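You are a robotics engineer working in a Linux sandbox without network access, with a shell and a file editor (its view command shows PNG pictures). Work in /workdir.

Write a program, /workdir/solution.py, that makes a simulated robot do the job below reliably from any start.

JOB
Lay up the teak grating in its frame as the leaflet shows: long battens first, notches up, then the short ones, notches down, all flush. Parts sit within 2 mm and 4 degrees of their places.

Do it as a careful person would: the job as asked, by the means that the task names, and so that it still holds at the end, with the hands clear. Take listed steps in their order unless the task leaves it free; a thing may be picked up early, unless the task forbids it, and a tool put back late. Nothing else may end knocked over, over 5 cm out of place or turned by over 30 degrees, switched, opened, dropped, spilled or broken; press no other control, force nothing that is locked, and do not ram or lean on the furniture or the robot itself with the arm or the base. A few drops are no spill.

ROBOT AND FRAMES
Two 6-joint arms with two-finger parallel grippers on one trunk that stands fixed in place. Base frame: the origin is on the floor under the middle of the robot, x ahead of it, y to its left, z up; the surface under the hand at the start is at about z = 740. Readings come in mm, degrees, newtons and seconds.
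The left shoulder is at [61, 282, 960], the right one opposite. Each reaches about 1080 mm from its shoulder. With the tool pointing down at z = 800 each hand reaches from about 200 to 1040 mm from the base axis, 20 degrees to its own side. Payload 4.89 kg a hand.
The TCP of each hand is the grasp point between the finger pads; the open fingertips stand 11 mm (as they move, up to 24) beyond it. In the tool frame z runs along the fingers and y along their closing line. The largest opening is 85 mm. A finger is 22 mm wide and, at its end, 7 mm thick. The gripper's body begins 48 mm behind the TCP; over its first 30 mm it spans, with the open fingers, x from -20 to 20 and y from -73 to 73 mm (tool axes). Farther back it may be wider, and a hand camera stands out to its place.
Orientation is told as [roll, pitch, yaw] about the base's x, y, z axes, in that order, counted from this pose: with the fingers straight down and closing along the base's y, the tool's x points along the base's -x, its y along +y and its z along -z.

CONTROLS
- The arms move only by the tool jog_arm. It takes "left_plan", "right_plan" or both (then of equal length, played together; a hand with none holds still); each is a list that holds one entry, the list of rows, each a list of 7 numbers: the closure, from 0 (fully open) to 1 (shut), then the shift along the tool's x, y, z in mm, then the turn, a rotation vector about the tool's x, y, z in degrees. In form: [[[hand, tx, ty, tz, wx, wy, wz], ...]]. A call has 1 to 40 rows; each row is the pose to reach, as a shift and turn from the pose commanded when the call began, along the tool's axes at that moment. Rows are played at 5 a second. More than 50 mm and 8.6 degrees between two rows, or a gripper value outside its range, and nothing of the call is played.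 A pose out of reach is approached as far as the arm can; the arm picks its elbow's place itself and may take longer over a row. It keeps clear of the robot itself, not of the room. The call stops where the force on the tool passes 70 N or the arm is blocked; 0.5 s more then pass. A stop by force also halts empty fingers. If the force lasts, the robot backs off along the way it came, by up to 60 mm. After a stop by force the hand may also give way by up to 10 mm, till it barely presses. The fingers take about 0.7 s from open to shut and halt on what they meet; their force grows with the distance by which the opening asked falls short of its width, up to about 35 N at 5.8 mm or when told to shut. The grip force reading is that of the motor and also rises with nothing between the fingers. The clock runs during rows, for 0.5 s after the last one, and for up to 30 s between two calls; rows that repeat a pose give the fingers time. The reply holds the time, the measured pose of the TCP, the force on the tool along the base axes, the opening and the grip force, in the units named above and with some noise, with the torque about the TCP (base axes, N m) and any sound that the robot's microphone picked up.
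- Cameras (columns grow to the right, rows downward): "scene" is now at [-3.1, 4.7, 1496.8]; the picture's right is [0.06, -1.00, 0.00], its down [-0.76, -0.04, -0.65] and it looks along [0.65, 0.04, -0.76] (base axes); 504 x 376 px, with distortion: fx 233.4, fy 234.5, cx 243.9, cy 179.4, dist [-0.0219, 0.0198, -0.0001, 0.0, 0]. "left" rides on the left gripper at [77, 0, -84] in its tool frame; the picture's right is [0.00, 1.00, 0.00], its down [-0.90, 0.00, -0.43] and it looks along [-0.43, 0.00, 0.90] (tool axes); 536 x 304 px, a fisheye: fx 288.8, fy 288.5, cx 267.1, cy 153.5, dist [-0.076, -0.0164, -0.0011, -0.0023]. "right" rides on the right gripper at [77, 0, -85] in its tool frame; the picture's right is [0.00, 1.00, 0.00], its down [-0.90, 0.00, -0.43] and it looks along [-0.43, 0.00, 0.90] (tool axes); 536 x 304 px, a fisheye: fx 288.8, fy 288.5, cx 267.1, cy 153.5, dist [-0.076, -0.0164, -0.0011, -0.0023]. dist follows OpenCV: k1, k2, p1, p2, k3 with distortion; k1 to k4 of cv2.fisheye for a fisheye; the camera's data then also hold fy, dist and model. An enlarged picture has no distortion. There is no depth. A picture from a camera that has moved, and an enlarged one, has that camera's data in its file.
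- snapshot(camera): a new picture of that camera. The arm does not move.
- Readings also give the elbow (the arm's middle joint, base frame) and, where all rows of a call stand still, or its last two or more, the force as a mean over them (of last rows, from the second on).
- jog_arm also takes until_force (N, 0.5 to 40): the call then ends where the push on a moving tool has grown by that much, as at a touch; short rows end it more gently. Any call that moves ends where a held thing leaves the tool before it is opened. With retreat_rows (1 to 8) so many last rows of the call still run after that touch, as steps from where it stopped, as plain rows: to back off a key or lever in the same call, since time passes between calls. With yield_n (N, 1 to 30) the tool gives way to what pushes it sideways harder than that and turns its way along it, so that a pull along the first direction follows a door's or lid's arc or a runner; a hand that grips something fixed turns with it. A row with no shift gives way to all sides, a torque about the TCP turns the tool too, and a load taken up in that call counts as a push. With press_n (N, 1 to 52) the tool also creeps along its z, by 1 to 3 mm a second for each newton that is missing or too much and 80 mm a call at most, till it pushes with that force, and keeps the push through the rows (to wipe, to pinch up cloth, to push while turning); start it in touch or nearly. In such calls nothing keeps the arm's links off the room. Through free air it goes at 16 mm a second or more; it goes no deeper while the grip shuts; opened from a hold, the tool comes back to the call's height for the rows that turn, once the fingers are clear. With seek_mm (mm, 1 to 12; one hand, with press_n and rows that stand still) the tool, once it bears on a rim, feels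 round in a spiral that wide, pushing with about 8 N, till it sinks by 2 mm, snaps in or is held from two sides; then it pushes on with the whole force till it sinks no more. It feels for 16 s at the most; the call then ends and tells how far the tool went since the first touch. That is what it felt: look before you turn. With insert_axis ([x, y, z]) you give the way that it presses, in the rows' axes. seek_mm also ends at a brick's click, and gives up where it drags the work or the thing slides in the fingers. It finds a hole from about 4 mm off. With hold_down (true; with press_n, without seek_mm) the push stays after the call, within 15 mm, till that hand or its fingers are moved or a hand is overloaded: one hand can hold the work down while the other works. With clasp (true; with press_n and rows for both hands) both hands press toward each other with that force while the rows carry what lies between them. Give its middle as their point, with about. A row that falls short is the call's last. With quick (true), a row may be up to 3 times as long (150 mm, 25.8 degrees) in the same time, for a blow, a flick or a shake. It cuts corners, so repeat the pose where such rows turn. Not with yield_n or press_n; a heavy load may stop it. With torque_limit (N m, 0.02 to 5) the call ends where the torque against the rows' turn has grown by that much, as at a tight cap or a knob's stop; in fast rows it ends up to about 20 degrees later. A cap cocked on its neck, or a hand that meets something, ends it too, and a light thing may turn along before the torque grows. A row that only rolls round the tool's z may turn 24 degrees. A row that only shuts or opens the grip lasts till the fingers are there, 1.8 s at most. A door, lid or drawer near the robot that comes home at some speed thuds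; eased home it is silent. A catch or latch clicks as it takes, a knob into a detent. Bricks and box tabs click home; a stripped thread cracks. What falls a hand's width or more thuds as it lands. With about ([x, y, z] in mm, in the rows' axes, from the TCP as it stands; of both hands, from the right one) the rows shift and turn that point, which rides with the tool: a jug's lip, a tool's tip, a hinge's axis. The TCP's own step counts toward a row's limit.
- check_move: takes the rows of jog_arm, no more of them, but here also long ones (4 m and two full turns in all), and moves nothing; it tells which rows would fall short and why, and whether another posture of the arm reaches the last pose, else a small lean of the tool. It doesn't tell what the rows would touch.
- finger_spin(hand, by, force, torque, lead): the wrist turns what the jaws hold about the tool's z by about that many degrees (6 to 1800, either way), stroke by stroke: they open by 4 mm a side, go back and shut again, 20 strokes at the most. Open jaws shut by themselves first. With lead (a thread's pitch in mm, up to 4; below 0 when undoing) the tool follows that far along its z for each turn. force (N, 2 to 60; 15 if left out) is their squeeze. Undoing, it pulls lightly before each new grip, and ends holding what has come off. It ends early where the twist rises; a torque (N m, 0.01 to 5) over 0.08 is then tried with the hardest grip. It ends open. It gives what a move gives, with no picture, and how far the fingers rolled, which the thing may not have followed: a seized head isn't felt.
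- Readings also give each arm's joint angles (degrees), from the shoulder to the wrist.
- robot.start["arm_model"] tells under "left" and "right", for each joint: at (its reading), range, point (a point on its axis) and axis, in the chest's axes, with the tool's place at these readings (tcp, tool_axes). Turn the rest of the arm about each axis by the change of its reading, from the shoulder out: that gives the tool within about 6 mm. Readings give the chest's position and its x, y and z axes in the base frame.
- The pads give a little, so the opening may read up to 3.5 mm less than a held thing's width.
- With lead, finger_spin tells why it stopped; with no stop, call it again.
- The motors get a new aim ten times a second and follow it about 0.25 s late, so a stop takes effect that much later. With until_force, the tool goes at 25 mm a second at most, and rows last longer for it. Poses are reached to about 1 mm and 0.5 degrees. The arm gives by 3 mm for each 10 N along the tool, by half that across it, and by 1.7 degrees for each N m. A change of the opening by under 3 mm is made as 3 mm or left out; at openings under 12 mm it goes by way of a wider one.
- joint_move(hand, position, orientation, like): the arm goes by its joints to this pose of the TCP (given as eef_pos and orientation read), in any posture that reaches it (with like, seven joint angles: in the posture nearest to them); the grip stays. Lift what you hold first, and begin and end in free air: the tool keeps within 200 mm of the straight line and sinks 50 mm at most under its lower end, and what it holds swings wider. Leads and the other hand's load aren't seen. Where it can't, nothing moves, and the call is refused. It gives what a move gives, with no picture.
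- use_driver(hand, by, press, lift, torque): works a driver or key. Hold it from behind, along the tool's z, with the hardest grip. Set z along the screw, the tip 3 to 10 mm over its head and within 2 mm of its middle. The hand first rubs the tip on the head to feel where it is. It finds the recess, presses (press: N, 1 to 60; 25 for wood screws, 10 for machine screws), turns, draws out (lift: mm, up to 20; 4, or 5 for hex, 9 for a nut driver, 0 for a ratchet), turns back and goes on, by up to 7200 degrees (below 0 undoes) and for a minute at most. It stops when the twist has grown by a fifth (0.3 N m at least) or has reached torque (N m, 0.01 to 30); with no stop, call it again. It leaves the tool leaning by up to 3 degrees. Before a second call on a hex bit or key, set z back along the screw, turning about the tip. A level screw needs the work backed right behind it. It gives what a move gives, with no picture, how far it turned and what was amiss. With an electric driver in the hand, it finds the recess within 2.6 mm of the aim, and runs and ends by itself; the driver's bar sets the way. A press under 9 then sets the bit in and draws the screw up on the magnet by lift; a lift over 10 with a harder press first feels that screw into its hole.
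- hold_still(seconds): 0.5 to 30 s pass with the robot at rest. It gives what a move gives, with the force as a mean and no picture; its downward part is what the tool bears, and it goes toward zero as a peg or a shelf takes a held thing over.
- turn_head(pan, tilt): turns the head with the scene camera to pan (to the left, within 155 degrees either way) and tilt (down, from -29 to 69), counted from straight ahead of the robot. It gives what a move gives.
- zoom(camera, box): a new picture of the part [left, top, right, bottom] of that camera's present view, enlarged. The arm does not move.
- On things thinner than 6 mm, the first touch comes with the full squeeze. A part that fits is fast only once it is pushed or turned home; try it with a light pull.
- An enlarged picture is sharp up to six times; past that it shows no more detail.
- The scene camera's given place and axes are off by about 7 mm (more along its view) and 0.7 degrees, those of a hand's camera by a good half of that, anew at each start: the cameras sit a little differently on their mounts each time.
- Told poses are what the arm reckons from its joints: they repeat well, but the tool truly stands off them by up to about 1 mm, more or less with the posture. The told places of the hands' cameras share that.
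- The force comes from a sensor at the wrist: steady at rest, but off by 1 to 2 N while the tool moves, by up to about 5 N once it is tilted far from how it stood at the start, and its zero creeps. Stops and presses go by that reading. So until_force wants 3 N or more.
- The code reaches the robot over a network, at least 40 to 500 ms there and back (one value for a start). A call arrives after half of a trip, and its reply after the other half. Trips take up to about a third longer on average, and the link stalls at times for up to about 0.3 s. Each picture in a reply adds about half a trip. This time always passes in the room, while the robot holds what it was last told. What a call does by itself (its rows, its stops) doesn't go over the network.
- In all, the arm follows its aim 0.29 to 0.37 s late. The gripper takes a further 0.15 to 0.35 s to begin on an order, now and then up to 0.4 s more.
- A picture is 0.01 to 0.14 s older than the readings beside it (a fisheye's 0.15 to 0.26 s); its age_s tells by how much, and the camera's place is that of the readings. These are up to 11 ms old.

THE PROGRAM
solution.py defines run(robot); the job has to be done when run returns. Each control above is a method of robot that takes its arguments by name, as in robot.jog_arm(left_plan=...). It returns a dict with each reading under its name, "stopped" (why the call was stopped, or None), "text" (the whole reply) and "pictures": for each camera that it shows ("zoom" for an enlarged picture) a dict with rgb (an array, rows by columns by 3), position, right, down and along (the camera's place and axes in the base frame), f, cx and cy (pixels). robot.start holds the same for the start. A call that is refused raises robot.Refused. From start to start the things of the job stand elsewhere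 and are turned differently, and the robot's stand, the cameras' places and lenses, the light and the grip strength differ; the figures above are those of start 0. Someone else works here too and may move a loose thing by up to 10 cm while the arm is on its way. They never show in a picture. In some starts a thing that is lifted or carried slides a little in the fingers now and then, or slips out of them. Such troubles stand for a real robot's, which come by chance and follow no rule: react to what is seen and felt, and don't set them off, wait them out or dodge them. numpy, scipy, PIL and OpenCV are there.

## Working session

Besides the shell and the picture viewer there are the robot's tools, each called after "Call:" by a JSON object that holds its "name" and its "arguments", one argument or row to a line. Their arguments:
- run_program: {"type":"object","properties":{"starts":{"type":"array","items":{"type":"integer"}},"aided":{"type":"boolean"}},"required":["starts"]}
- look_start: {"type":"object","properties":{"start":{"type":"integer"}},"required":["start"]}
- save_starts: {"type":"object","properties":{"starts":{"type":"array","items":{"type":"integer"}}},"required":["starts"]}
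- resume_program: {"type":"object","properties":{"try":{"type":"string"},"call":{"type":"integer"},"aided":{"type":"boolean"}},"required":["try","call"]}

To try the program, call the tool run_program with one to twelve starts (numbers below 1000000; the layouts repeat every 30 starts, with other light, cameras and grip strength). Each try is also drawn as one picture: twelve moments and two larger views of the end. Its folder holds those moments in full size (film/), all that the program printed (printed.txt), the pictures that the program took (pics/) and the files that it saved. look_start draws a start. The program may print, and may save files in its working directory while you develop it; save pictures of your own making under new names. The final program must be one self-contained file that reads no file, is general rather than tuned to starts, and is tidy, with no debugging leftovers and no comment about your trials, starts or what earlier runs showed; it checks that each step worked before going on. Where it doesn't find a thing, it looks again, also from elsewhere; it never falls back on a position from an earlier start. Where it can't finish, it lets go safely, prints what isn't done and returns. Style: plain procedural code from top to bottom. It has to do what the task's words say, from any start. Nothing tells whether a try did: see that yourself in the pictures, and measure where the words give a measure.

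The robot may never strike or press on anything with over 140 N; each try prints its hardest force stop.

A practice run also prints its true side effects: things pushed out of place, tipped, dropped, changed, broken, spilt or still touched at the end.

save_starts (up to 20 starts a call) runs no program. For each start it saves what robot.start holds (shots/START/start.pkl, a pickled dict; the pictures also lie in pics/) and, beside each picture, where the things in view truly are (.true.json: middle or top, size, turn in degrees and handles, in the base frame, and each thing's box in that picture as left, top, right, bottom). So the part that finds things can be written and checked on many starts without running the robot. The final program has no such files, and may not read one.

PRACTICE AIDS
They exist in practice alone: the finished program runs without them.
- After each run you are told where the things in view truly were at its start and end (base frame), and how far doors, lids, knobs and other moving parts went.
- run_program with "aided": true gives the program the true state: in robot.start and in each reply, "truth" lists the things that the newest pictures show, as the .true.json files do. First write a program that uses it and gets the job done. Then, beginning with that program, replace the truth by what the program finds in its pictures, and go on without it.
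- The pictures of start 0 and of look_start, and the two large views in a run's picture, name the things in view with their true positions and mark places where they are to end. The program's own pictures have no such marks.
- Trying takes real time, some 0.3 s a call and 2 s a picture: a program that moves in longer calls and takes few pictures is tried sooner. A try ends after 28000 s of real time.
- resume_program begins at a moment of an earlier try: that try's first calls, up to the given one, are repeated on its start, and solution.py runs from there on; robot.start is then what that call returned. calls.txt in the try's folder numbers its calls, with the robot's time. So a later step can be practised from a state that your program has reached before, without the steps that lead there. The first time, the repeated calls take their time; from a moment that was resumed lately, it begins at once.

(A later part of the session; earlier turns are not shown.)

```bash
cd /workdir && ls && wc -l parts/* && cat parts/a_geom.py parts/b_vision.py
```

```text
build.py
cfg.py
chk.py
common.py
dbg.py
debug.py
drop.py
ed.py
exp1.py
exp2.py
exp3.py
final_v2.py
geo.py
layouts.txt
log004.pkl
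mont.py
old
parts
pics
runs
shots
show.sh
solution.py
start0
t1.py
t10.py
t11.py
t12.py
t13.py
t14.py
t15.py
t2.py
t3.py
t4.py
t5.py
t6.py
t7.py
t8.py
t9.py
view
  232 parts/a_geom.py
  144 parts/b_vision.py
  167 parts/c_find.py
  169 parts/d_motion.py
  429 parts/e_job.py
 1141 total
from itertools import product

import cv2
import numpy as np
from scipy.ndimage import gaussian_filter1d
from scipy.optimize import least_squares
from scipy.spatial.transform import Rotation

# Measures of the parts, in mm.
SIDE = 16.0
LENGTH = {"long": 248.0, "short": 208.0}
LANES = {"long": (-60.0, -20.0, 20.0, 60.0), "short": (-80.0, -40.0, 0.0, 40.0, 80.0)}
NOTCHES = {"long": LANES["short"], "short": LANES["long"]}
NOTCH = 16.5
PITCH = 40.0
FRAME_HALF = (138.0, 118.0)
RAIL = 26.0
FRAME_HEIGHT = 22.0
POCKET = 12.5
MAT = 3.0
TABLE = 740.0

# The plan in which parts are searched for: mm a cell, and cells from its middle to its edge.
GRID = 3.0
PLAN = 150

# Measures of the arms, in mm: the left shoulder's upright axis, the stretched arm, and the wrist out and down.
SHOULDER = np.array([60.0, 420.0, 960.0])
ARM = 817.0
WRIST = (100.0, 242.0)

# Measures of the gripper, in mm.
OPENING = 85.0
FINGER_TIP = 24.0
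GIVE = 0.45
HAND_DOWN = np.diag([-1.0, 1.0, -1.0])
SIDE_OF = {"left": 1, "right": -1}
OTHER = {"left": "right", "right": "left"}
HAND_FOR = {"long": "left", "short": "right"}

# How battens are held, in mm: the opening before the grip, how far from the middle, and how deep.
# Offsets under zero only serve to move a batten to where it can be taken properly.
STRADDLE = 22.0
OFFSETS = {"long": (60.0, 100.0, 20.0, -20.0, -60.0, -100.0), "short": (40.0, 80.0, 20.0, -40.0, -80.0)}
DEPTH = {"long": 13.0, "short": 7.5}

# How far, in mm, a held batten is drawn out from over its lane, for the camera to see its end.
SHOWN = 28.0


# ---------------------------------------------------------------- poses

def pose(shift=(0, 0, 0), turn=(0, 0, 0)):
    """A 4 x 4 pose from a shift (mm) and a rotation vector (degrees)."""
    m = np.eye(4)
    m[:3, :3] = Rotation.from_rotvec(np.radians(turn)).as_matrix()
    m[:3, 3] = shift
    return m


def parts_of(m):
    """Shift and rotation vector of a pose, as six numbers."""
    return np.r_[m[:3, 3], np.degrees(Rotation.from_matrix(m[:3, :3]).as_rotvec())]


def inverse(m):
    return np.linalg.inv(m)


def carry(m, points):
    return points @ m[:3, :3].T + m[:3, 3]


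def heading(m):
    return np.degrees(np.arctan2(m[1, 0], m[0, 0]))


def wrap(angle, period=360.0):
    return (angle + period / 2) % period - period / 2


def raised(m, height):
    return pose((0, 0, height)) @ m


def flat(m, height):
    """The same place and heading, level at this height."""
    return pose((m[0, 3], m[1, 3], height), (0, 0, heading(m)))


def facing(m, yaw):
    """A part's pose, or the same end for end, whichever heads nearer to this yaw."""
    return m if abs(wrap(heading(m) - yaw)) <= 90 else m @ pose(turn=(0, 0, 180))


def unrolled(m):
    """A bar's pose without its roll about its own length, and that roll."""
    roll = Rotation.from_matrix(m[:3, :3]).as_euler("xyz", degrees=True)[0]
    return m @ pose(turn=(-roll, 0, 0)), roll


def hand_pose(position, yaw=0.0, pitch=0.0, roll=0.0):
    m = pose(position)
    m[:3, :3] = Rotation.from_euler("xyz", [roll, pitch, yaw], degrees=True).as_matrix() @ HAND_DOWN
    return m


def spare_reach(hand, at):
    """How many mm farther from its shoulder than this pose a hand that points down could go."""
    x, y, z = at[:3, 3] - SHOULDER * (1, SIDE_OF[hand], 1)
    return np.sqrt(ARM ** 2 - (z + WRIST[1]) ** 2) + WRIST[0] - np.hypot(x, y)


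def within_reach(hand, at):
    """This pose, drawn toward the hand's shoulder as far as is needed to reach it easily."""
    inward = (SHOULDER * (1, SIDE_OF[hand], 1) - at[:3, 3]) * (1, 1, 0)
    return pose(inward / np.linalg.norm(inward) * max(0, 15 - spare_reach(hand, at))) @ at


# ---------------------------------------------------------------- shapes

def lands(half, notches):
    """The stretches of a bar that are left between its notches."""
    cuts = [-half] + [c + s * NOTCH / 2 for c in notches for s in (-1, 1)] + [half]
    return list(zip(cuts[::2], cuts[1::2]))


def batten_boxes(kind, turns):
    """A batten about its middle, x along it, rolled by so many quarter turns from the way up that it is laid."""
    half, h = LENGTH[kind] / 2, SIDE / 2
    back, teeth = ((-h, 0), (0, h)) if kind == "long" else ((0, h), (-h, 0))
    boxes = [[(-half, -h, back[0]), (half, h, back[1])]]
    boxes += [[(a, -h, teeth[0]), (b, h, teeth[1])] for a, b in lands(half, NOTCHES[kind])]
    return np.sort(carry(pose(turn=(90 * turns, 0, 0)), np.array(boxes)).round(6), 1)


def frame_boxes():
    """The frame about the middle of its top face, x along the long battens."""
    boxes = []
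    for axis, kind in enumerate(("long", "short")):
        outer, reach = FRAME_HALF[axis], FRAME_HALF[1 - axis]
        inner = outer - RAIL
        pieces = [((inner + POCKET, outer), (-reach, reach), (-FRAME_HEIGHT, 0)),
                  ((inner, inner + POCKET), (-reach, reach), (-FRAME_HEIGHT, -SIDE))]
        pieces += [((inner, inner + POCKET), span, (-SIDE, 0)) for span in lands(reach, LANES[kind])]
        for across, along, up in pieces:
            for side in (across, (-across[1], -across[0])):
                boxes.append(np.array([side, along, up] if axis == 0 else [along, side, up]).T)
    return np.array(boxes, float)


def gripper_boxes(width):
    """Generous boxes round the fingers and their links, in the tool's axes."""
    tip = FINGER_TIP - 13.0 * (width / OPENING) ** 3
    boxes = []
    for x, y, z in (((-13, 13), (width / 2, width / 2 + 11), (-60, tip + 2)),
                    ((-17, 17), (width / 2, width / 2 + 24), (-60, tip - 18)),
                    ((-23, 23), (width / 2 - 3, 78), (-90, tip - 33))):
        boxes += [np.array([x, y, z]).T, np.array([x, (-y[1], -y[0]), z]).T]
    return np.array(boxes, float)


def inside(boxes, points):
    return ((points[:, None] >= boxes[:, 0]) & (points[:, None] <= boxes[:, 1])).all(2).any(1)


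def make_shape(boxes, step):
    """Boxes, and points along the outer edges of their union with the two faces that meet there."""
    rows, axes = [], np.eye(3)
    for box in boxes:
        for k in range(3):
            i, j = (k + 1) % 3, (k + 2) % 3
            size = box[1, k] - box[0, k]
            for along in np.linspace(box[0, k] + 2, box[1, k] - 2, max(2, int(round(size / step)))):
                for a in (0, 1):
                    for b in (0, 1):
                        point = axes[k] * along + axes[i] * box[a, i] + axes[j] * box[b, j]
                        rows.append([point, axes[k], axes[i] * (2 * a - 1), axes[j] * (2 * b - 1)])
    point, tangent, one, two = np.array(rows).transpose(1, 0, 2)
    keep = np.ones(len(point), bool)
    for a, b in ((1, 1), (1, -1), (-1, 1)):
        keep &= ~inside(boxes, point + 0.1 * (a * one + b * two))
    return {"boxes": boxes, "point": point[keep], "tangent": tangent[keep], "one": one[keep], "two": two[keep]}


FRAME = make_shape(frame_boxes(), 4.0)
BATTEN = {kind: [make_shape(batten_boxes(kind, turns), 3.0) for turns in range(4)] for kind in LENGTH}
PLACES = {"long": [pose((0, lane, -SIDE / 2)) for lane in LANES["long"]],
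          "short": [pose((lane, 0, -SIDE / 2), (0, 0, 90)) for lane in LANES["short"]]}


def bulk(boxes):
    """One box round all of these."""
    return np.array([[boxes[:, 0].min(0), boxes[:, 1].max(0)]])


def crossing(start, rays, box, reach):
    a, b = (box - start)[:, :, None] / rays
    enter, leave = np.minimum(a, b).max(0), np.maximum(a, b).min(0)
    return (enter <= leave) & (enter < reach) & (leave > 0)


def hidden(eye, points, solids, reach=1.0):
    """Which rays from the eye through the points meet a solid (boxes, pose), within `reach` times their length."""
    hit = np.zeros(len(points), bool)
    for boxes, at in solids:
        start, rays = (eye - at[:3, 3]) @ at[:3, :3], at[:3, :3].T @ (points - eye).T + 1e-9
        near = np.flatnonzero(crossing(start, rays, bulk(boxes)[0], reach))
        rays = rays.take(near, 1)
        for box in boxes if len(near) else ():
            hit[near] |= crossing(start, rays, box, reach)
    return hit


def clearance(points, solids):
    """How near the nearest of these points comes to a solid, or to the space under it."""
    room = 100.0
    for boxes, at in solids:
        local = carry(inverse(at), points)[:, None]
        outside = np.maximum(np.maximum(local - boxes[:, 1], (boxes[:, 0] - local) * (1, 1, 0)), 0)
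        room = min(room, np.linalg.norm(outside, axis=2).min())
    return room


def centre_line(kind, at):
    return carry(at, np.linspace(5 - LENGTH[kind] / 2, LENGTH[kind] / 2 - 5, 30)[:, None] * (1, 0, 0))


def same_place(one, two, within):
    """Whether two bars lie within so many mm of each other across them, and five times that along them."""
    gap = inverse(one) @ two
    return abs(gap[0, 3]) < 5 * within and abs(gap[1, 3]) + 100 * abs(gap[1, 0]) < within

# ---------------------------------------------------------------- pictures

def softened(picture, blur):
    return cv2.GaussianBlur(picture["rgb"].astype(np.float32), (0, 0), blur)


def warmth_of(rgb):
    return (rgb[..., 0] - rgb[..., 2]) / (rgb.sum(-1) + 30)


def table_colour(picture):
    """The colour that a camera gives to the blue table top, the coolest large thing in sight."""
    rgb = softened(picture, 0.7)
    warmth = warmth_of(rgb)
    low, high = np.percentile(warmth, (3, 14))
    return rgb[(warmth >= low) & (warmth <= high)].mean(0)


def make_view(picture, table, mount=np.eye(4), solids=()):
    """A picture with its camera's pose, what of the robot blocks it, its wood, and the pale wood of short battens."""
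    told = pose(picture["position"])
    u, _, v = np.linalg.svd(np.array([picture["right"], picture["down"], picture["along"]]).T)
    told[:3, :3] = u @ v
    warmth = warmth_of(softened(picture, 0.7)) - warmth_of(table)
    red, green, blue = np.moveaxis(softened(picture, 1.0) * np.float32((0.62, 0.8, 1.0)) / table, 2, 0)
    hue = (green - blue) / np.maximum(red - blue, 0.03)
    return {"picture": picture, "told": told, "at": told @ mount, "rgb": picture["rgb"].astype(np.float32),
            "solids": list(solids), "warmth": warmth, "wood": np.clip((warmth - 0.13) / 0.08, 0, 1),
            "pale": np.clip((hue - 0.47) / 0.05, 0, 1) * np.clip((warmth - 0.16) / 0.05, 0, 1)}


def project(view, points, at=None):
    """Pixels of points in the base frame, and which of them lie in the picture."""
    picture = view["picture"]
    c = carry(inverse(view["at"] if at is None else at), points)
    depth = np.maximum(c[:, 2], 1e-3)
    xy = c[:, :2] / depth[:, None]
    r = np.maximum(np.hypot(*xy.T), 1e-9)
    k = picture.get("dist")
    if picture.get("model") == "fisheye":
        t = np.arctan(r)
        xy = xy * (t * (1 + k[0] * t ** 2 + k[1] * t ** 4 + k[2] * t ** 6 + k[3] * t ** 8) / r)[:, None]
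    elif k is not None:
        xy = xy * (1 + k[0] * r ** 2 + k[1] * r ** 4)[:, None]
    pixels = xy * (picture["f"], picture.get("fy", picture["f"])) + (picture["cx"] - 0.5, picture["cy"] - 0.5)
    height, width = view["wood"].shape
    seen = (c[:, 2] > 10) & (r < 1.65) & ((pixels > 2) & (pixels < (width - 3, height - 3))).all(1)
    return pixels, seen


def sample(image, pixels):
    grid = pixels.reshape(len(pixels), -1, 2).astype(np.float32)
    values = cv2.remap(image, grid[..., 0], grid[..., 1], cv2.INTER_LINEAR, borderMode=cv2.BORDER_REPLICATE)
    return values.reshape(pixels.shape[:-1] + image.shape[2:])


def visible_edges(view, shape, at, others):
    """The edge points of a part that a view shows; those against a background without wood are its outline."""
    eye = view["at"][:3, 3]
    points = carry(at, shape["point"])
    one, two = shape["one"] @ at[:3, :3].T, shape["two"] @ at[:3, :3].T
    sight = eye - points
    sight /= np.linalg.norm(sight, axis=1)[:, None]
    fronts = np.c_[(one * sight).sum(1), (two * sight).sum(1)]
    pixels, seen = project(view, points)
    crease = fronts.min(1) > 0
    index = np.flatnonzero(seen & (fronts.max(1) > 0) & (np.hypot(*fronts.T) > 0.35) & ~(crease & (fronts.min(1) < 0.15)))
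    wood = [(shape["boxes"], at)] + list(others)
    lifted = (points + 0.05 * (one + two))[index]
    index = index[~hidden(eye, lifted, wood + view["solids"])]
    points, pixels, sight = points[index], pixels[index], sight[index]
    tangent = shape["tangent"][index] @ at[:3, :3].T
    out = np.cross(tangent, sight)
    out *= (np.sign((out * (one + two)[index]).sum(1)) / np.maximum(np.linalg.norm(out, axis=1), 1e-6))[:, None]
    along = project(view, points + tangent)[0] - pixels
    normal = along[:, ::-1] * (-1, 1) / np.maximum(np.hypot(*along.T), 1e-6)[:, None]
    scale = ((project(view, points + out)[0] - pixels) * normal).sum(1)
    outline = ~crease[index] & ~hidden(eye, points + 1.5 * out, wood + view["solids"], 5.0)
    lengthwise = project(view, points + at[:3, 0])[0] - pixels
    cross = np.abs((lengthwise * normal).sum(1)) > 0.7 * np.hypot(*lengthwise.T)
    return {"local": shape["point"][index], "cross": cross, "outline": outline,
            "pixel": pixels, "along": along, "normal": normal * np.sign(scale)[:, None],
            "scale": np.maximum(np.abs(scale), 1e-3)}


def match_edges(view, shape, at, others, reach):
    """For each visible edge point, the likeliest edge in the picture within `reach` mm of it (nan: none)."""
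    edges = visible_edges(view, shape, at, others)
    if reach > 2:
        edges = {key: value[edges["outline"]] for key, value in edges.items()}
    count = len(edges["pixel"])
    if count == 0:
        return dict(edges, found=edges["pixel"], offset=np.zeros(0))
    span = np.maximum(reach * edges["scale"], 1.5)[:, None]
    steps = np.arange(-np.ceil(span.max()) - 3, np.ceil(span.max()) + 3.1, 0.5)
    grid = (edges["pixel"][:, None, None] + steps[:, None, None] * edges["normal"][:, None, None]
            + np.linspace(-1, 1, 3)[:, None] * edges["along"][:, None, None])
    slope = 2 * gaussian_filter1d(sample(view["rgb"], grid).mean(2), 1.4, axis=1, order=1)
    strength = np.where(edges["outline"][:, None], slope[..., 2] - slope[..., 0], np.linalg.norm(slope, axis=2))
    peak = (strength >= np.roll(strength, 1, 1)) & (strength > np.roll(strength, -1, 1))
    peak &= (np.abs(steps) <= span) & (strength > 4)
    cooling = -gaussian_filter1d(sample(view["warmth"], grid).mean(2), 2.0, axis=1, order=1)
    peak &= ~edges["outline"][:, None] | (cooling > 0.004)
    merit = np.where(peak, np.sqrt(np.abs(strength)) * np.exp(-(steps / span) ** 2), 0)
    rows, best = np.arange(count), merit.argmax(1).clip(1, len(steps) - 2)
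    a, b, c = (strength[rows, best + d] for d in (-1, 0, 1))
    shift = steps[best] + 0.25 * (a - c) / np.minimum(a - 2 * b + c, -1e-6)
    shift[merit.max(1) == 0] = np.nan
    return dict(edges, found=edges["pixel"] + shift[:, None] * edges["normal"], offset=shift / edges["scale"])


def edge_errors(view, match, at, camera=None):
    """How far, in pixels, the matched edges lie from those of the part at this pose."""
    pixels = project(view, carry(at, match["local"]), camera)[0]
    return np.nan_to_num(((pixels - match["found"]) * match["normal"]).sum(1))


def judge(views, shape, at, others=()):
    """How well views bear a part out: the share of its edges that show, of those across it, and a total merit."""
    matches = [match_edges(view, shape, at, others, 1.0) for view in views]
    offset, scale, cross = (np.concatenate([match[key] for match in matches]) for key in ("offset", "scale", "cross"))
    shown = np.abs(offset) < np.maximum(0.6, 0.8 / scale)
    return {"at": at, "edges": shown.sum() / max(len(shown), 20), "cross": shown[cross].sum() / max(cross.sum(), 4),
            "merit": shown.sum() - 0.5 * (~shown).sum()}


def fit_pose(views, shape, guess, slack, others=(), reaches=(12, 8, 5, 3, 1.6, 1)):
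    """Fit a part to views. `slack` tells how far it may lie from the guess in each of its six freedoms."""
    slack, x = np.array(slack, float), np.zeros(6)
    for reach in reaches:
        matches = [match_edges(view, shape, guess @ pose(x[:3], x[3:]), others, reach) for view in views]
        if sum(np.isfinite(match["offset"]).sum() for match in matches) < 8:
            continue
        spread = np.maximum(0.25 * reach * np.concatenate([match["scale"] for match in matches]), 0.4)
        tries = [guess @ pose(t[:3], t[3:]) for t in [x, *(x + 0.01 * np.eye(6))]]
        errors = np.hstack([[edge_errors(view, match, at) for at in tries] for view, match in zip(views, matches)]) / spread
        slope, error = (errors[1:] - errors[0]).T / 0.01, errors[0]
        for _ in range(6):
            weight = 0.3 / (1 + error ** 2) ** (2 if reach < 2 else 1)
            step = np.linalg.solve(slope.T @ (weight[:, None] * slope) + np.diag(slack ** -2.0),
                                   slope.T @ (weight * error) + x / slack ** 2)
            x, error = x - step, error - slope @ step
    return judge(views, shape, guess @ pose(x[:3], x[3:]), others)
```

```bash
cd /workdir && cat parts/c_find.py
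```

```text
# ---------------------------------------------------------------- searching pictures

def pattern(kind):
    """Patches (x, y, length, width) about a part's middle that show its wood, and patches round it that don't."""
    if kind == "frame":
        a, b = FRAME_HALF
        full = [patch for s in (-1, 1) for patch in ((s * (a - 11), 0, 12, 2 * b - 30), (0, s * (b - 11), 2 * a - 30, 12))]
        clear = [patch for s in (-1, 1) for patch in ((s * (a + 18), 0, 12, 2 * b), (0, s * (b + 18), 2 * a, 12))]
        return full, clear
    half = LENGTH[kind] / 2
    full = [(x, 0, 33, 9) for x in np.linspace(20 - half, half - 20, 7)]
    clear = [patch for s in (-1, 1) for patch in ((0, s * 18, 2 * half, 9), (s * (half + 15), 0, 15, 9))]
    return full, clear


def strange_edges(view, parts):
    """How densely a view shows edges that aren't those of these parts (shape, pose)."""
    light = np.log(softened(view["picture"], 0.8)[..., 0] + 20)
    slope = np.hypot(cv2.Sobel(light, -1, 1, 0), cv2.Sobel(light, -1, 0, 1))
    known, solids = np.zeros_like(light), [(shape["boxes"], at) for shape, at in parts]
    for shape, at in parts:
        points = carry(at, shape["point"] + 0.05 * (shape["one"] + shape["two"]))
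        pixels, seen = project(view, points)
        columns, rows = pixels[seen & ~hidden(view["at"][:3, 3], points, solids)].round().astype(int).T
        known[rows, columns] = 1
    strange = np.clip(3 * slope - 0.5, 0, 1) * (1 - cv2.dilate(known, np.ones((5, 5))))
    return np.minimum(3 * cv2.GaussianBlur(strange, (0, 0), 2), 1)


def plans_of(views, kind, middle, known):
    """Two level plans round a point: where all views show wood, and how much of it may be a new part of this kind."""
    x, y = np.meshgrid(*[GRID * np.arange(-PLAN, PLAN + 1)] * 2)
    points = middle + np.stack([x, y, 0 * x], 2).reshape(-1, 3)
    wood, new, count = np.ones(x.shape), np.zeros(x.shape), np.zeros(x.shape)
    for view in views:
        eye = view["at"][:3, 3]
        pixels, seen = project(view, points)
        seen = (seen & ~hidden(eye, points, view["solids"])).reshape(x.shape)
        pixels = pixels.reshape(x.shape + (2,))
        brown, pale = sample(view["wood"], pixels), sample(view["pale"], pixels)
        free = [1 - cv2.dilate(hidden(eye, points, known.get(key, ()), 1.3).reshape(x.shape).astype(np.uint8), None)
                for key in ("dark", "pale")]
        if kind == "short":
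            new += seen * free[1] * np.maximum(pale, 0.6 * free[0] * brown)
        elif kind == "long":
            new += seen * free[1] * brown * np.where(free[0], 1 - 0.4 * pale, sample(view["strange"], pixels))
        else:
            new += seen * brown * (1 - 0.4 * pale)
        wood = np.where(seen, np.minimum(wood, brown), wood)
        count += seen
    return np.float32(wood * (count > 0)), np.float32(new / np.maximum(count, 1))


def patch_means(plan, patches):
    means = {size: cv2.blur(plan, (int(size[0] / GRID) | 1, int(size[1] / GRID) | 1)) for size in {p[2:] for p in patches}}
    return np.array([np.roll(means[p[2:]], (-round(p[1] / GRID), -round(p[0] / GRID)), (0, 1)) for p in patches])


def search(views, kind, middle, heights, known, count):
    """Level poses round a point at which a part of this kind may lie, the likeliest first."""
    peaks, (full, clear) = [], pattern(kind)
    for height in heights:
        plans = plans_of(views, kind, np.r_[middle[:2], height], known)
        for angle in range(0, 180, 2):
            turn = cv2.getRotationMatrix2D((PLAN, PLAN), angle, 1)
            wood, new = (cv2.warpAffine(plan, turn, plan.shape) for plan in plans)
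            score = patch_means(wood, full).min(0) * (patch_means(new, full).mean(0) - patch_means(new, clear).mean(0))
            for row, column in np.argwhere((score > 0.08) & (score >= cv2.dilate(score, np.ones((7, 15))))):
                shift = GRID * (column - PLAN), GRID * (row - PLAN), 0
                peaks.append((score[row, column], pose((*middle[:2], height), (0, 0, angle)) @ pose(shift)))
    places = []
    for score, at in sorted(peaks, key=lambda peak: -peak[0]):
        if len(places) < count and not any(same_place(at, other, 20) for other in places):
            places.append(at)
            log("      peak", round(score, 2), at[:3, 3], round(heading(at)))  #D
    return places


def free_lanes(job, kind):
    return [lane for lane in range(len(LANES[kind])) if lane not in job["laid"][kind]]


def grating(job, at=None, kinds=LENGTH):
    """The battens of these kinds that are laid, as solids, with the frame where it is known to be or at this pose."""
    at = job["frame"] if at is None else at
    return [(BATTEN[kind][0]["boxes"], at @ PLACES[kind][lane]) for kind in kinds for lane in job["laid"][kind]]


def fixed_wood(job, kinds=LENGTH):
    return [(FRAME["boxes"], job["frame"])] + grating(job, kinds=kinds)


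def frame_in(job, views, middle, top):
    """Note where the frame is, if these views show it round this point. Tells whether they do."""
    for guess in search(views, "frame", middle, [top - FRAME_HEIGHT / 2], {}, 3):
        guess = facing(flat(guess, top), heading(job["frame"]))
        fit = fit_pose(views, FRAME, guess, (10, 10, 1, 0.3, 0.3, 3), grating(job, guess), (14, 10, 6, 3, 1.6))
        log("   frame_in", fit["at"][:3, 3], round(heading(fit["at"]), 1), round(fit["edges"], 2))  #D
        if fit["edges"] > 0.55:
            job["frame"] = flat(fit["at"], top)
            return True
    return False


def wood_at(view, points, solids=()):
    """How much like wood a view shows these points, leaving out those unseen or in line with these solids."""
    pixels, seen = project(view, points)
    seen &= ~hidden(view["at"][:3, 3], points, view["solids"] + list(solids), 1.5)
    return sample(view["wood"], pixels)[seen]


def can_lie(views, kind, at, others, table):
    """Whether a batten could lie so: not in the table or other wood, with wood at its ends, and not beyond them."""
    line = centre_line(kind, at)
    if line[:, 2].min() < table + 3 or max(inside(boxes, carry(inverse(m), line + (0, 0, 2))).sum() for boxes, m in others) > 1:
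        return False
    step = line[1] - line[0]
    ends = [np.concatenate([wood_at(view, end) for view in views]) for end in (line[:2], line[-2:])]
    beyond = [np.concatenate([wood_at(view, end, others) for view in views])
              for end in (line[:2] - 3 * step, line[-2:] + 3 * step)]
    goes_on = [wood.min() > 0.5 for wood in beyond if len(wood)]
    return max((wood < 0.5).sum() for wood in ends) <= len(views) / 2 and not (goes_on and all(goes_on))


def fit_batten(views, kind, guess, others, table):
    """Fit a batten to views; it may have rolled by quarter turns, or be wedged askew. Gives None if none fits."""
    def refit(at, turns, shift):
        fit = fit_pose(views, BATTEN[kind][turns], at @ pose((shift, 0, 0)), (3, 2, 2, 5, 1, 1), others, (2, 1.2))
        return dict(fit, turns=turns)

    fits = []
    for wedged in (0, 45):
        rough = fit_pose(views, BATTEN[kind][0], guess @ pose(turn=(wedged, 0, 0)), (8, 6, 6, 5, 3, 3), others, (12, 8, 5, 3))
        for shift in (0, 4, -4, 8, -8, 12, -12, 16, -16, 20):
            if rough["at"][2, 3] > table + 3 and not any(min(fit["edges"], fit["cross"]) > 0.72 for fit in fits):
                fits += [refit(rough["at"], turns, shift) for turns in range(4)]
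                log("         ", wedged, shift, [(round(f["merit"]), "%.2f %.2f" % (f["edges"], f["cross"])) for f in fits[-4:]]) if VERBOSE else 0  #D
    if not fits:
        return None
    best = max(fits, key=lambda fit: fit["merit"])
    # The notches repeat, so the fit may be a whole notch off.
    fits = [best] + [refit(best["at"], best["turns"], shift) for shift in (-PITCH, PITCH)]
    for fit in sorted(fits, key=lambda fit: -fit["merit"]):
        log("      fit", fit["at"][:3, 3], angles_of(fit["at"] @ np.diag([-1, 1, -1, 1])), "turns", fit["turns"], "edges %.2f cross %.2f" % (fit["edges"], fit["cross"]), can_lie(views, kind, fit["at"], others, table))  #D
        if fit["edges"] > 0.45 and fit["cross"] > 0.25 and can_lie(views, kind, fit["at"], others, table):
            at, roll = unrolled(fit["at"])
            return {"at": at, "turns": fit["turns"], "askew": abs(roll) > 12, "sure": fit["edges"] > 0.55 and fit["cross"] > 0.4}
    return None


def solids_round(job, kind, batten=None):
    """All known wood but this batten."""
    return fixed_wood(job) + [(bulk(BATTEN[kind][0]["boxes"]), other["at"]) for other in job["loose"] if other is not batten]


def note_battens(job, views, kind, middle, table):
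    """Add to the loose battens those that these views show round a point, however they lie."""
    known = {"dark": fixed_wood(job, ["long"]), "pale": grating(job, kinds=["short"])}
    parts = [(FRAME, job["frame"])] + [(BATTEN["long"][0], at) for _, at in grating(job, kinds=["long"])]
    views = [dict(view, strange=strange_edges(view, parts)) for view in views]
    missing = len(free_lanes(job, kind))
    for guess in search(views, kind, middle, table + SIDE / 2 + np.array([0, 13, 25]), known, missing + 6):
        batten = fit_batten(views, kind, guess, solids_round(job, kind), table) if len(job["loose"]) < missing else None
        if batten is not None:
            job["loose"].append(batten)
```

```bash
cd /workdir && cat parts/d_motion.py
```

```text
# ---------------------------------------------------------------- moving and looking

def told_pose(reply, hand):
    roll, pitch, yaw = reply[hand + "_orientation"]
    return hand_pose(reply[hand + "_eef_pos"], yaw, pitch, roll)


def angles_of(m):
    return Rotation.from_matrix(m[:3, :3] @ HAND_DOWN).as_euler("xyz", degrees=True)


def play(job, hand, poses, **options):
    """Play one call of poses, keep track of the pose that the hand then aims at, and tell if it ran through."""
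    arm = job[hand]
    closure = float(np.clip(1 - arm["opening"] / OPENING, 0, 1))
    rows = [[closure] + parts_of(inverse(arm["aim"]) @ m).tolist() for m in poses]
    reply = job["reply"] = job["robot"].jog_arm(**{hand + "_plan": [rows]}, **options)
    arm["at"] = told_pose(reply, hand)
    miss = parts_of(inverse(poses[-1]) @ arm["at"])
    if reply["stopped"]:
        arm["aim"] = arm["at"]
    elif "press_n" in options or np.abs(miss[:3]).max() > 3 or np.abs(miss[3:]).max() > 2:
        arm["aim"] = arm["at"] @ pose((0, 0, GIVE * options.get("press_n", max(reply[hand + "_wrist_force"][2], 0))))
    else:
        arm["aim"] = poses[-1] @ pose(0.2 * miss[:3], 0.2 * miss[3:])
    if (reply["stopped"] and "as was asked" not in reply["stopped"]) or (not reply["stopped"] and "press_n" not in options and np.abs(miss).max() > 5): log("   !!", hand, round(reply["time"]), arm["at"][:3, 3], miss, reply[hand + "_width"], (reply["stopped"] or "")[:90])  #D
    if "sound" in reply["text"] or "heard" in reply["text"]: log("   ~~", [l for l in reply["text"].splitlines() if "sound" in l or "heard" in l])  #D
    return not reply["stopped"]


def move(job, hand, *goals, step=40.0, **options):
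    """Go through the goals on straight lines, `step` mm a row. Tells whether nothing stopped the hand."""
    poses, last = [], job[hand]["aim"]
    for goal in goals:
        a, b = (np.r_[m[:3, 3], angles_of(m)] for m in (last, goal))
        count = int(np.ceil(max(np.linalg.norm((b - a)[:3]) / step, np.linalg.norm((b - a)[3:]) / 7.5) - 0.01))
        for x in np.linspace(a, b, count + 1)[1:]:
            poses.append(hand_pose(x[:3], x[5], x[4], x[3]))
        last = goal
    poses.append(last)
    return all(play(job, hand, poses[first:first + 20], **options) for first in range(0, len(poses), 20))


def travel(job, hand, goal):
    """Take an empty hand to a pose, over everything that lies on the table."""
    height = job[hand]["top"] + 75
    start = job[hand]["aim"]
    return move(job, hand, *(raised(m, max(0, height - m[2, 3])) for m in (start, goal)), goal)


def grip(job, hand, opening):
    job[hand]["opening"] = opening
    play(job, hand, [job[hand]["aim"]] * 4)


def holding(job, hand):
    return job[hand]["opening"] == 0 and SIDE - 4 < job["reply"][hand + "_width"] < 1.5 * SIDE


def press(job, hand, force):
    """Push down with the fingertips or what they hold, till the force stands."""
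    play(job, hand, [job[hand]["aim"]] * 9, press_n=force)


def look(job, hand):
    """A picture from a hand at rest."""
    arm = job[hand]
    picture = job["robot"].snapshot(camera=hand)["pictures"][hand]
    fingers = (gripper_boxes(job["reply"][hand + "_width"]), arm["at"])
    return make_view(picture, arm["table"], arm["mount"], [fingers])


def standpoint(job, hand, ahead, aside, height, yaw=0.0):
    """A pose of the hand so far ahead of the frame's middle, to the hand's own side of it, and above it."""
    return within_reach(hand, hand_pose(job["frame"][:3, 3] + (ahead, SIDE_OF[hand] * aside, height), yaw))


def park(job, hand):
    goal = standpoint(job, hand, -110, 400, 280)
    if np.linalg.norm(goal[:3, 3] - job[hand]["at"][:3, 3]) > 100:
        travel(job, hand, goal)


# ---------------------------------------------------------------- finding the frame and the battens

def spot_frame(job):
    """Find the frame roughly with the scene camera, turning the head where need be."""
    robot, top = job["robot"], job["frame"][2, 3]
    picture = robot.start["pictures"]["scene"]
    table = table_colour(picture)
    for pan, tilt in ((0, 52), (20, 52), (-20, 52), (0, 42), (0, 62), (0, 52)):
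        eye, along = np.array(picture["position"]), np.array(picture["along"])
        if frame_in(job, [make_view(picture, table)], eye + along * (top - eye[2]) / along[2], top):
            return True
        robot.turn_head(pan=pan, tilt=tilt)
        picture = robot.snapshot(camera="scene")["pictures"]["scene"]
    return False


def find_frame(job, hand):
    """Find the frame with an empty hand, from one standpoint after another round its last place."""
    for ahead, aside in ((-70, 0), (20, 0), (-170, 0), (-70, 130), (-70, -60)):
        travel(job, hand, standpoint(job, hand, ahead, aside, 310))
        if frame_in(job, [look(job, hand)], job["frame"][:3, 3], job[hand]["top"]):
            return True
    return False


def calibrate(job, hand):
    """Feel the height of the mat in the empty frame, then find from four sides how the camera sits on the hand."""
    arm, frame = job[hand], job["frame"]
    arm["opening"] = 0.0
    travel(job, hand, standpoint(job, hand, 0, 0, FINGER_TIP + 8))
    move(job, hand, standpoint(job, hand, 0, 0, -12), step=3, until_force=4)
    top = arm["at"][2, 3] - FINGER_TIP + FRAME_HEIGHT
    arm["opening"] = STRADDLE
    move(job, hand, standpoint(job, hand, 0, 0, 60))
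    views = []
    for aside, yaw in ((0, 75), (-100, 0), (100, 0), (0, -75)):
        move(job, hand, standpoint(job, hand, 0, aside, 140, yaw))
        views.append(look(job, hand))
    fits = [fit_pose([view], FRAME, frame, (20, 20, 8, 1, 1, 4), (), (14, 10, 6, 3, 1.6, 1)) for view in views]
    matches = [match_edges(view, FRAME, fit["at"], (), 1.0) for view, fit in zip(views, fits)]
    log(hand, "calibration views", np.array([fit["edges"] for fit in fits]), round(top, 2))  #D
    if min(fit["edges"] for fit in fits) < 0.5 or abs(top - frame[2, 3]) > 12:
        return False

    def errors(x):
        at, mount = pose((x[6], x[7], top), (0, 0, x[8])), pose(x[:3], x[3:6])
        return [edge_errors(view, match, at, view["told"] @ mount) for view, match in zip(views, matches)]

    guess = np.r_[np.zeros(6), fits[0]["at"][:2, 3], heading(fits[0]["at"])]
    x = least_squares(lambda x: np.concatenate(errors(x)), guess, loss="soft_l1").x
    log(hand, "mount", x, np.array([np.percentile(np.abs(e), 75) for e in errors(x)]))  #D
    if max(np.percentile(np.abs(error), 75) for error in errors(x)) > 1.5:
        return False
    arm["mount"], arm["top"] = pose(x[:3], x[3:6]), top
    job["frame"] = pose((x[6], x[7], top), (0, 0, x[8]))
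    return True


def overview(job, hand, shift=0):
    """Four views of the frame and of the table on this hand's side of it. Also notes where the frame is."""
    park(job, OTHER[hand])
    job[hand]["opening"] = STRADDLE
    views = []
    for ahead, aside in ((60, 70), (-110, 70), (-110, 370), (60, 370)):
        travel(job, hand, standpoint(job, hand, ahead - shift / 2, aside - shift, 350 - shift))
        views.append(look(job, hand))
    frame_in(job, views, job["frame"][:3, 3], job[hand]["top"])
    return views


def table_height(job, hand):
    return job[hand]["top"] - FRAME_HEIGHT - MAT


def survey(job, kind, shift=0):
    """Find the loose battens of this kind, on the other side of the frame too if some are missing."""
    job["loose"] = []
    for hand in (HAND_FOR[kind], OTHER[HAND_FOR[kind]]):
        if len(job["loose"]) < len(free_lanes(job, kind)):
            views = overview(job, hand, shift)
            middle = standpoint(job, hand, 0, 210, 0)[:3, 3]
            log("survey", kind, hand, dump(job, views, kind=kind, middle=middle, top=job[hand]["top"]))  #D
            note_battens(job, views, kind, middle, table_height(job, hand))
            log("   found", len(job["loose"]), "of", len(LANES[kind]) - len(job["laid"][kind]), truth(job, kind))  #D
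```

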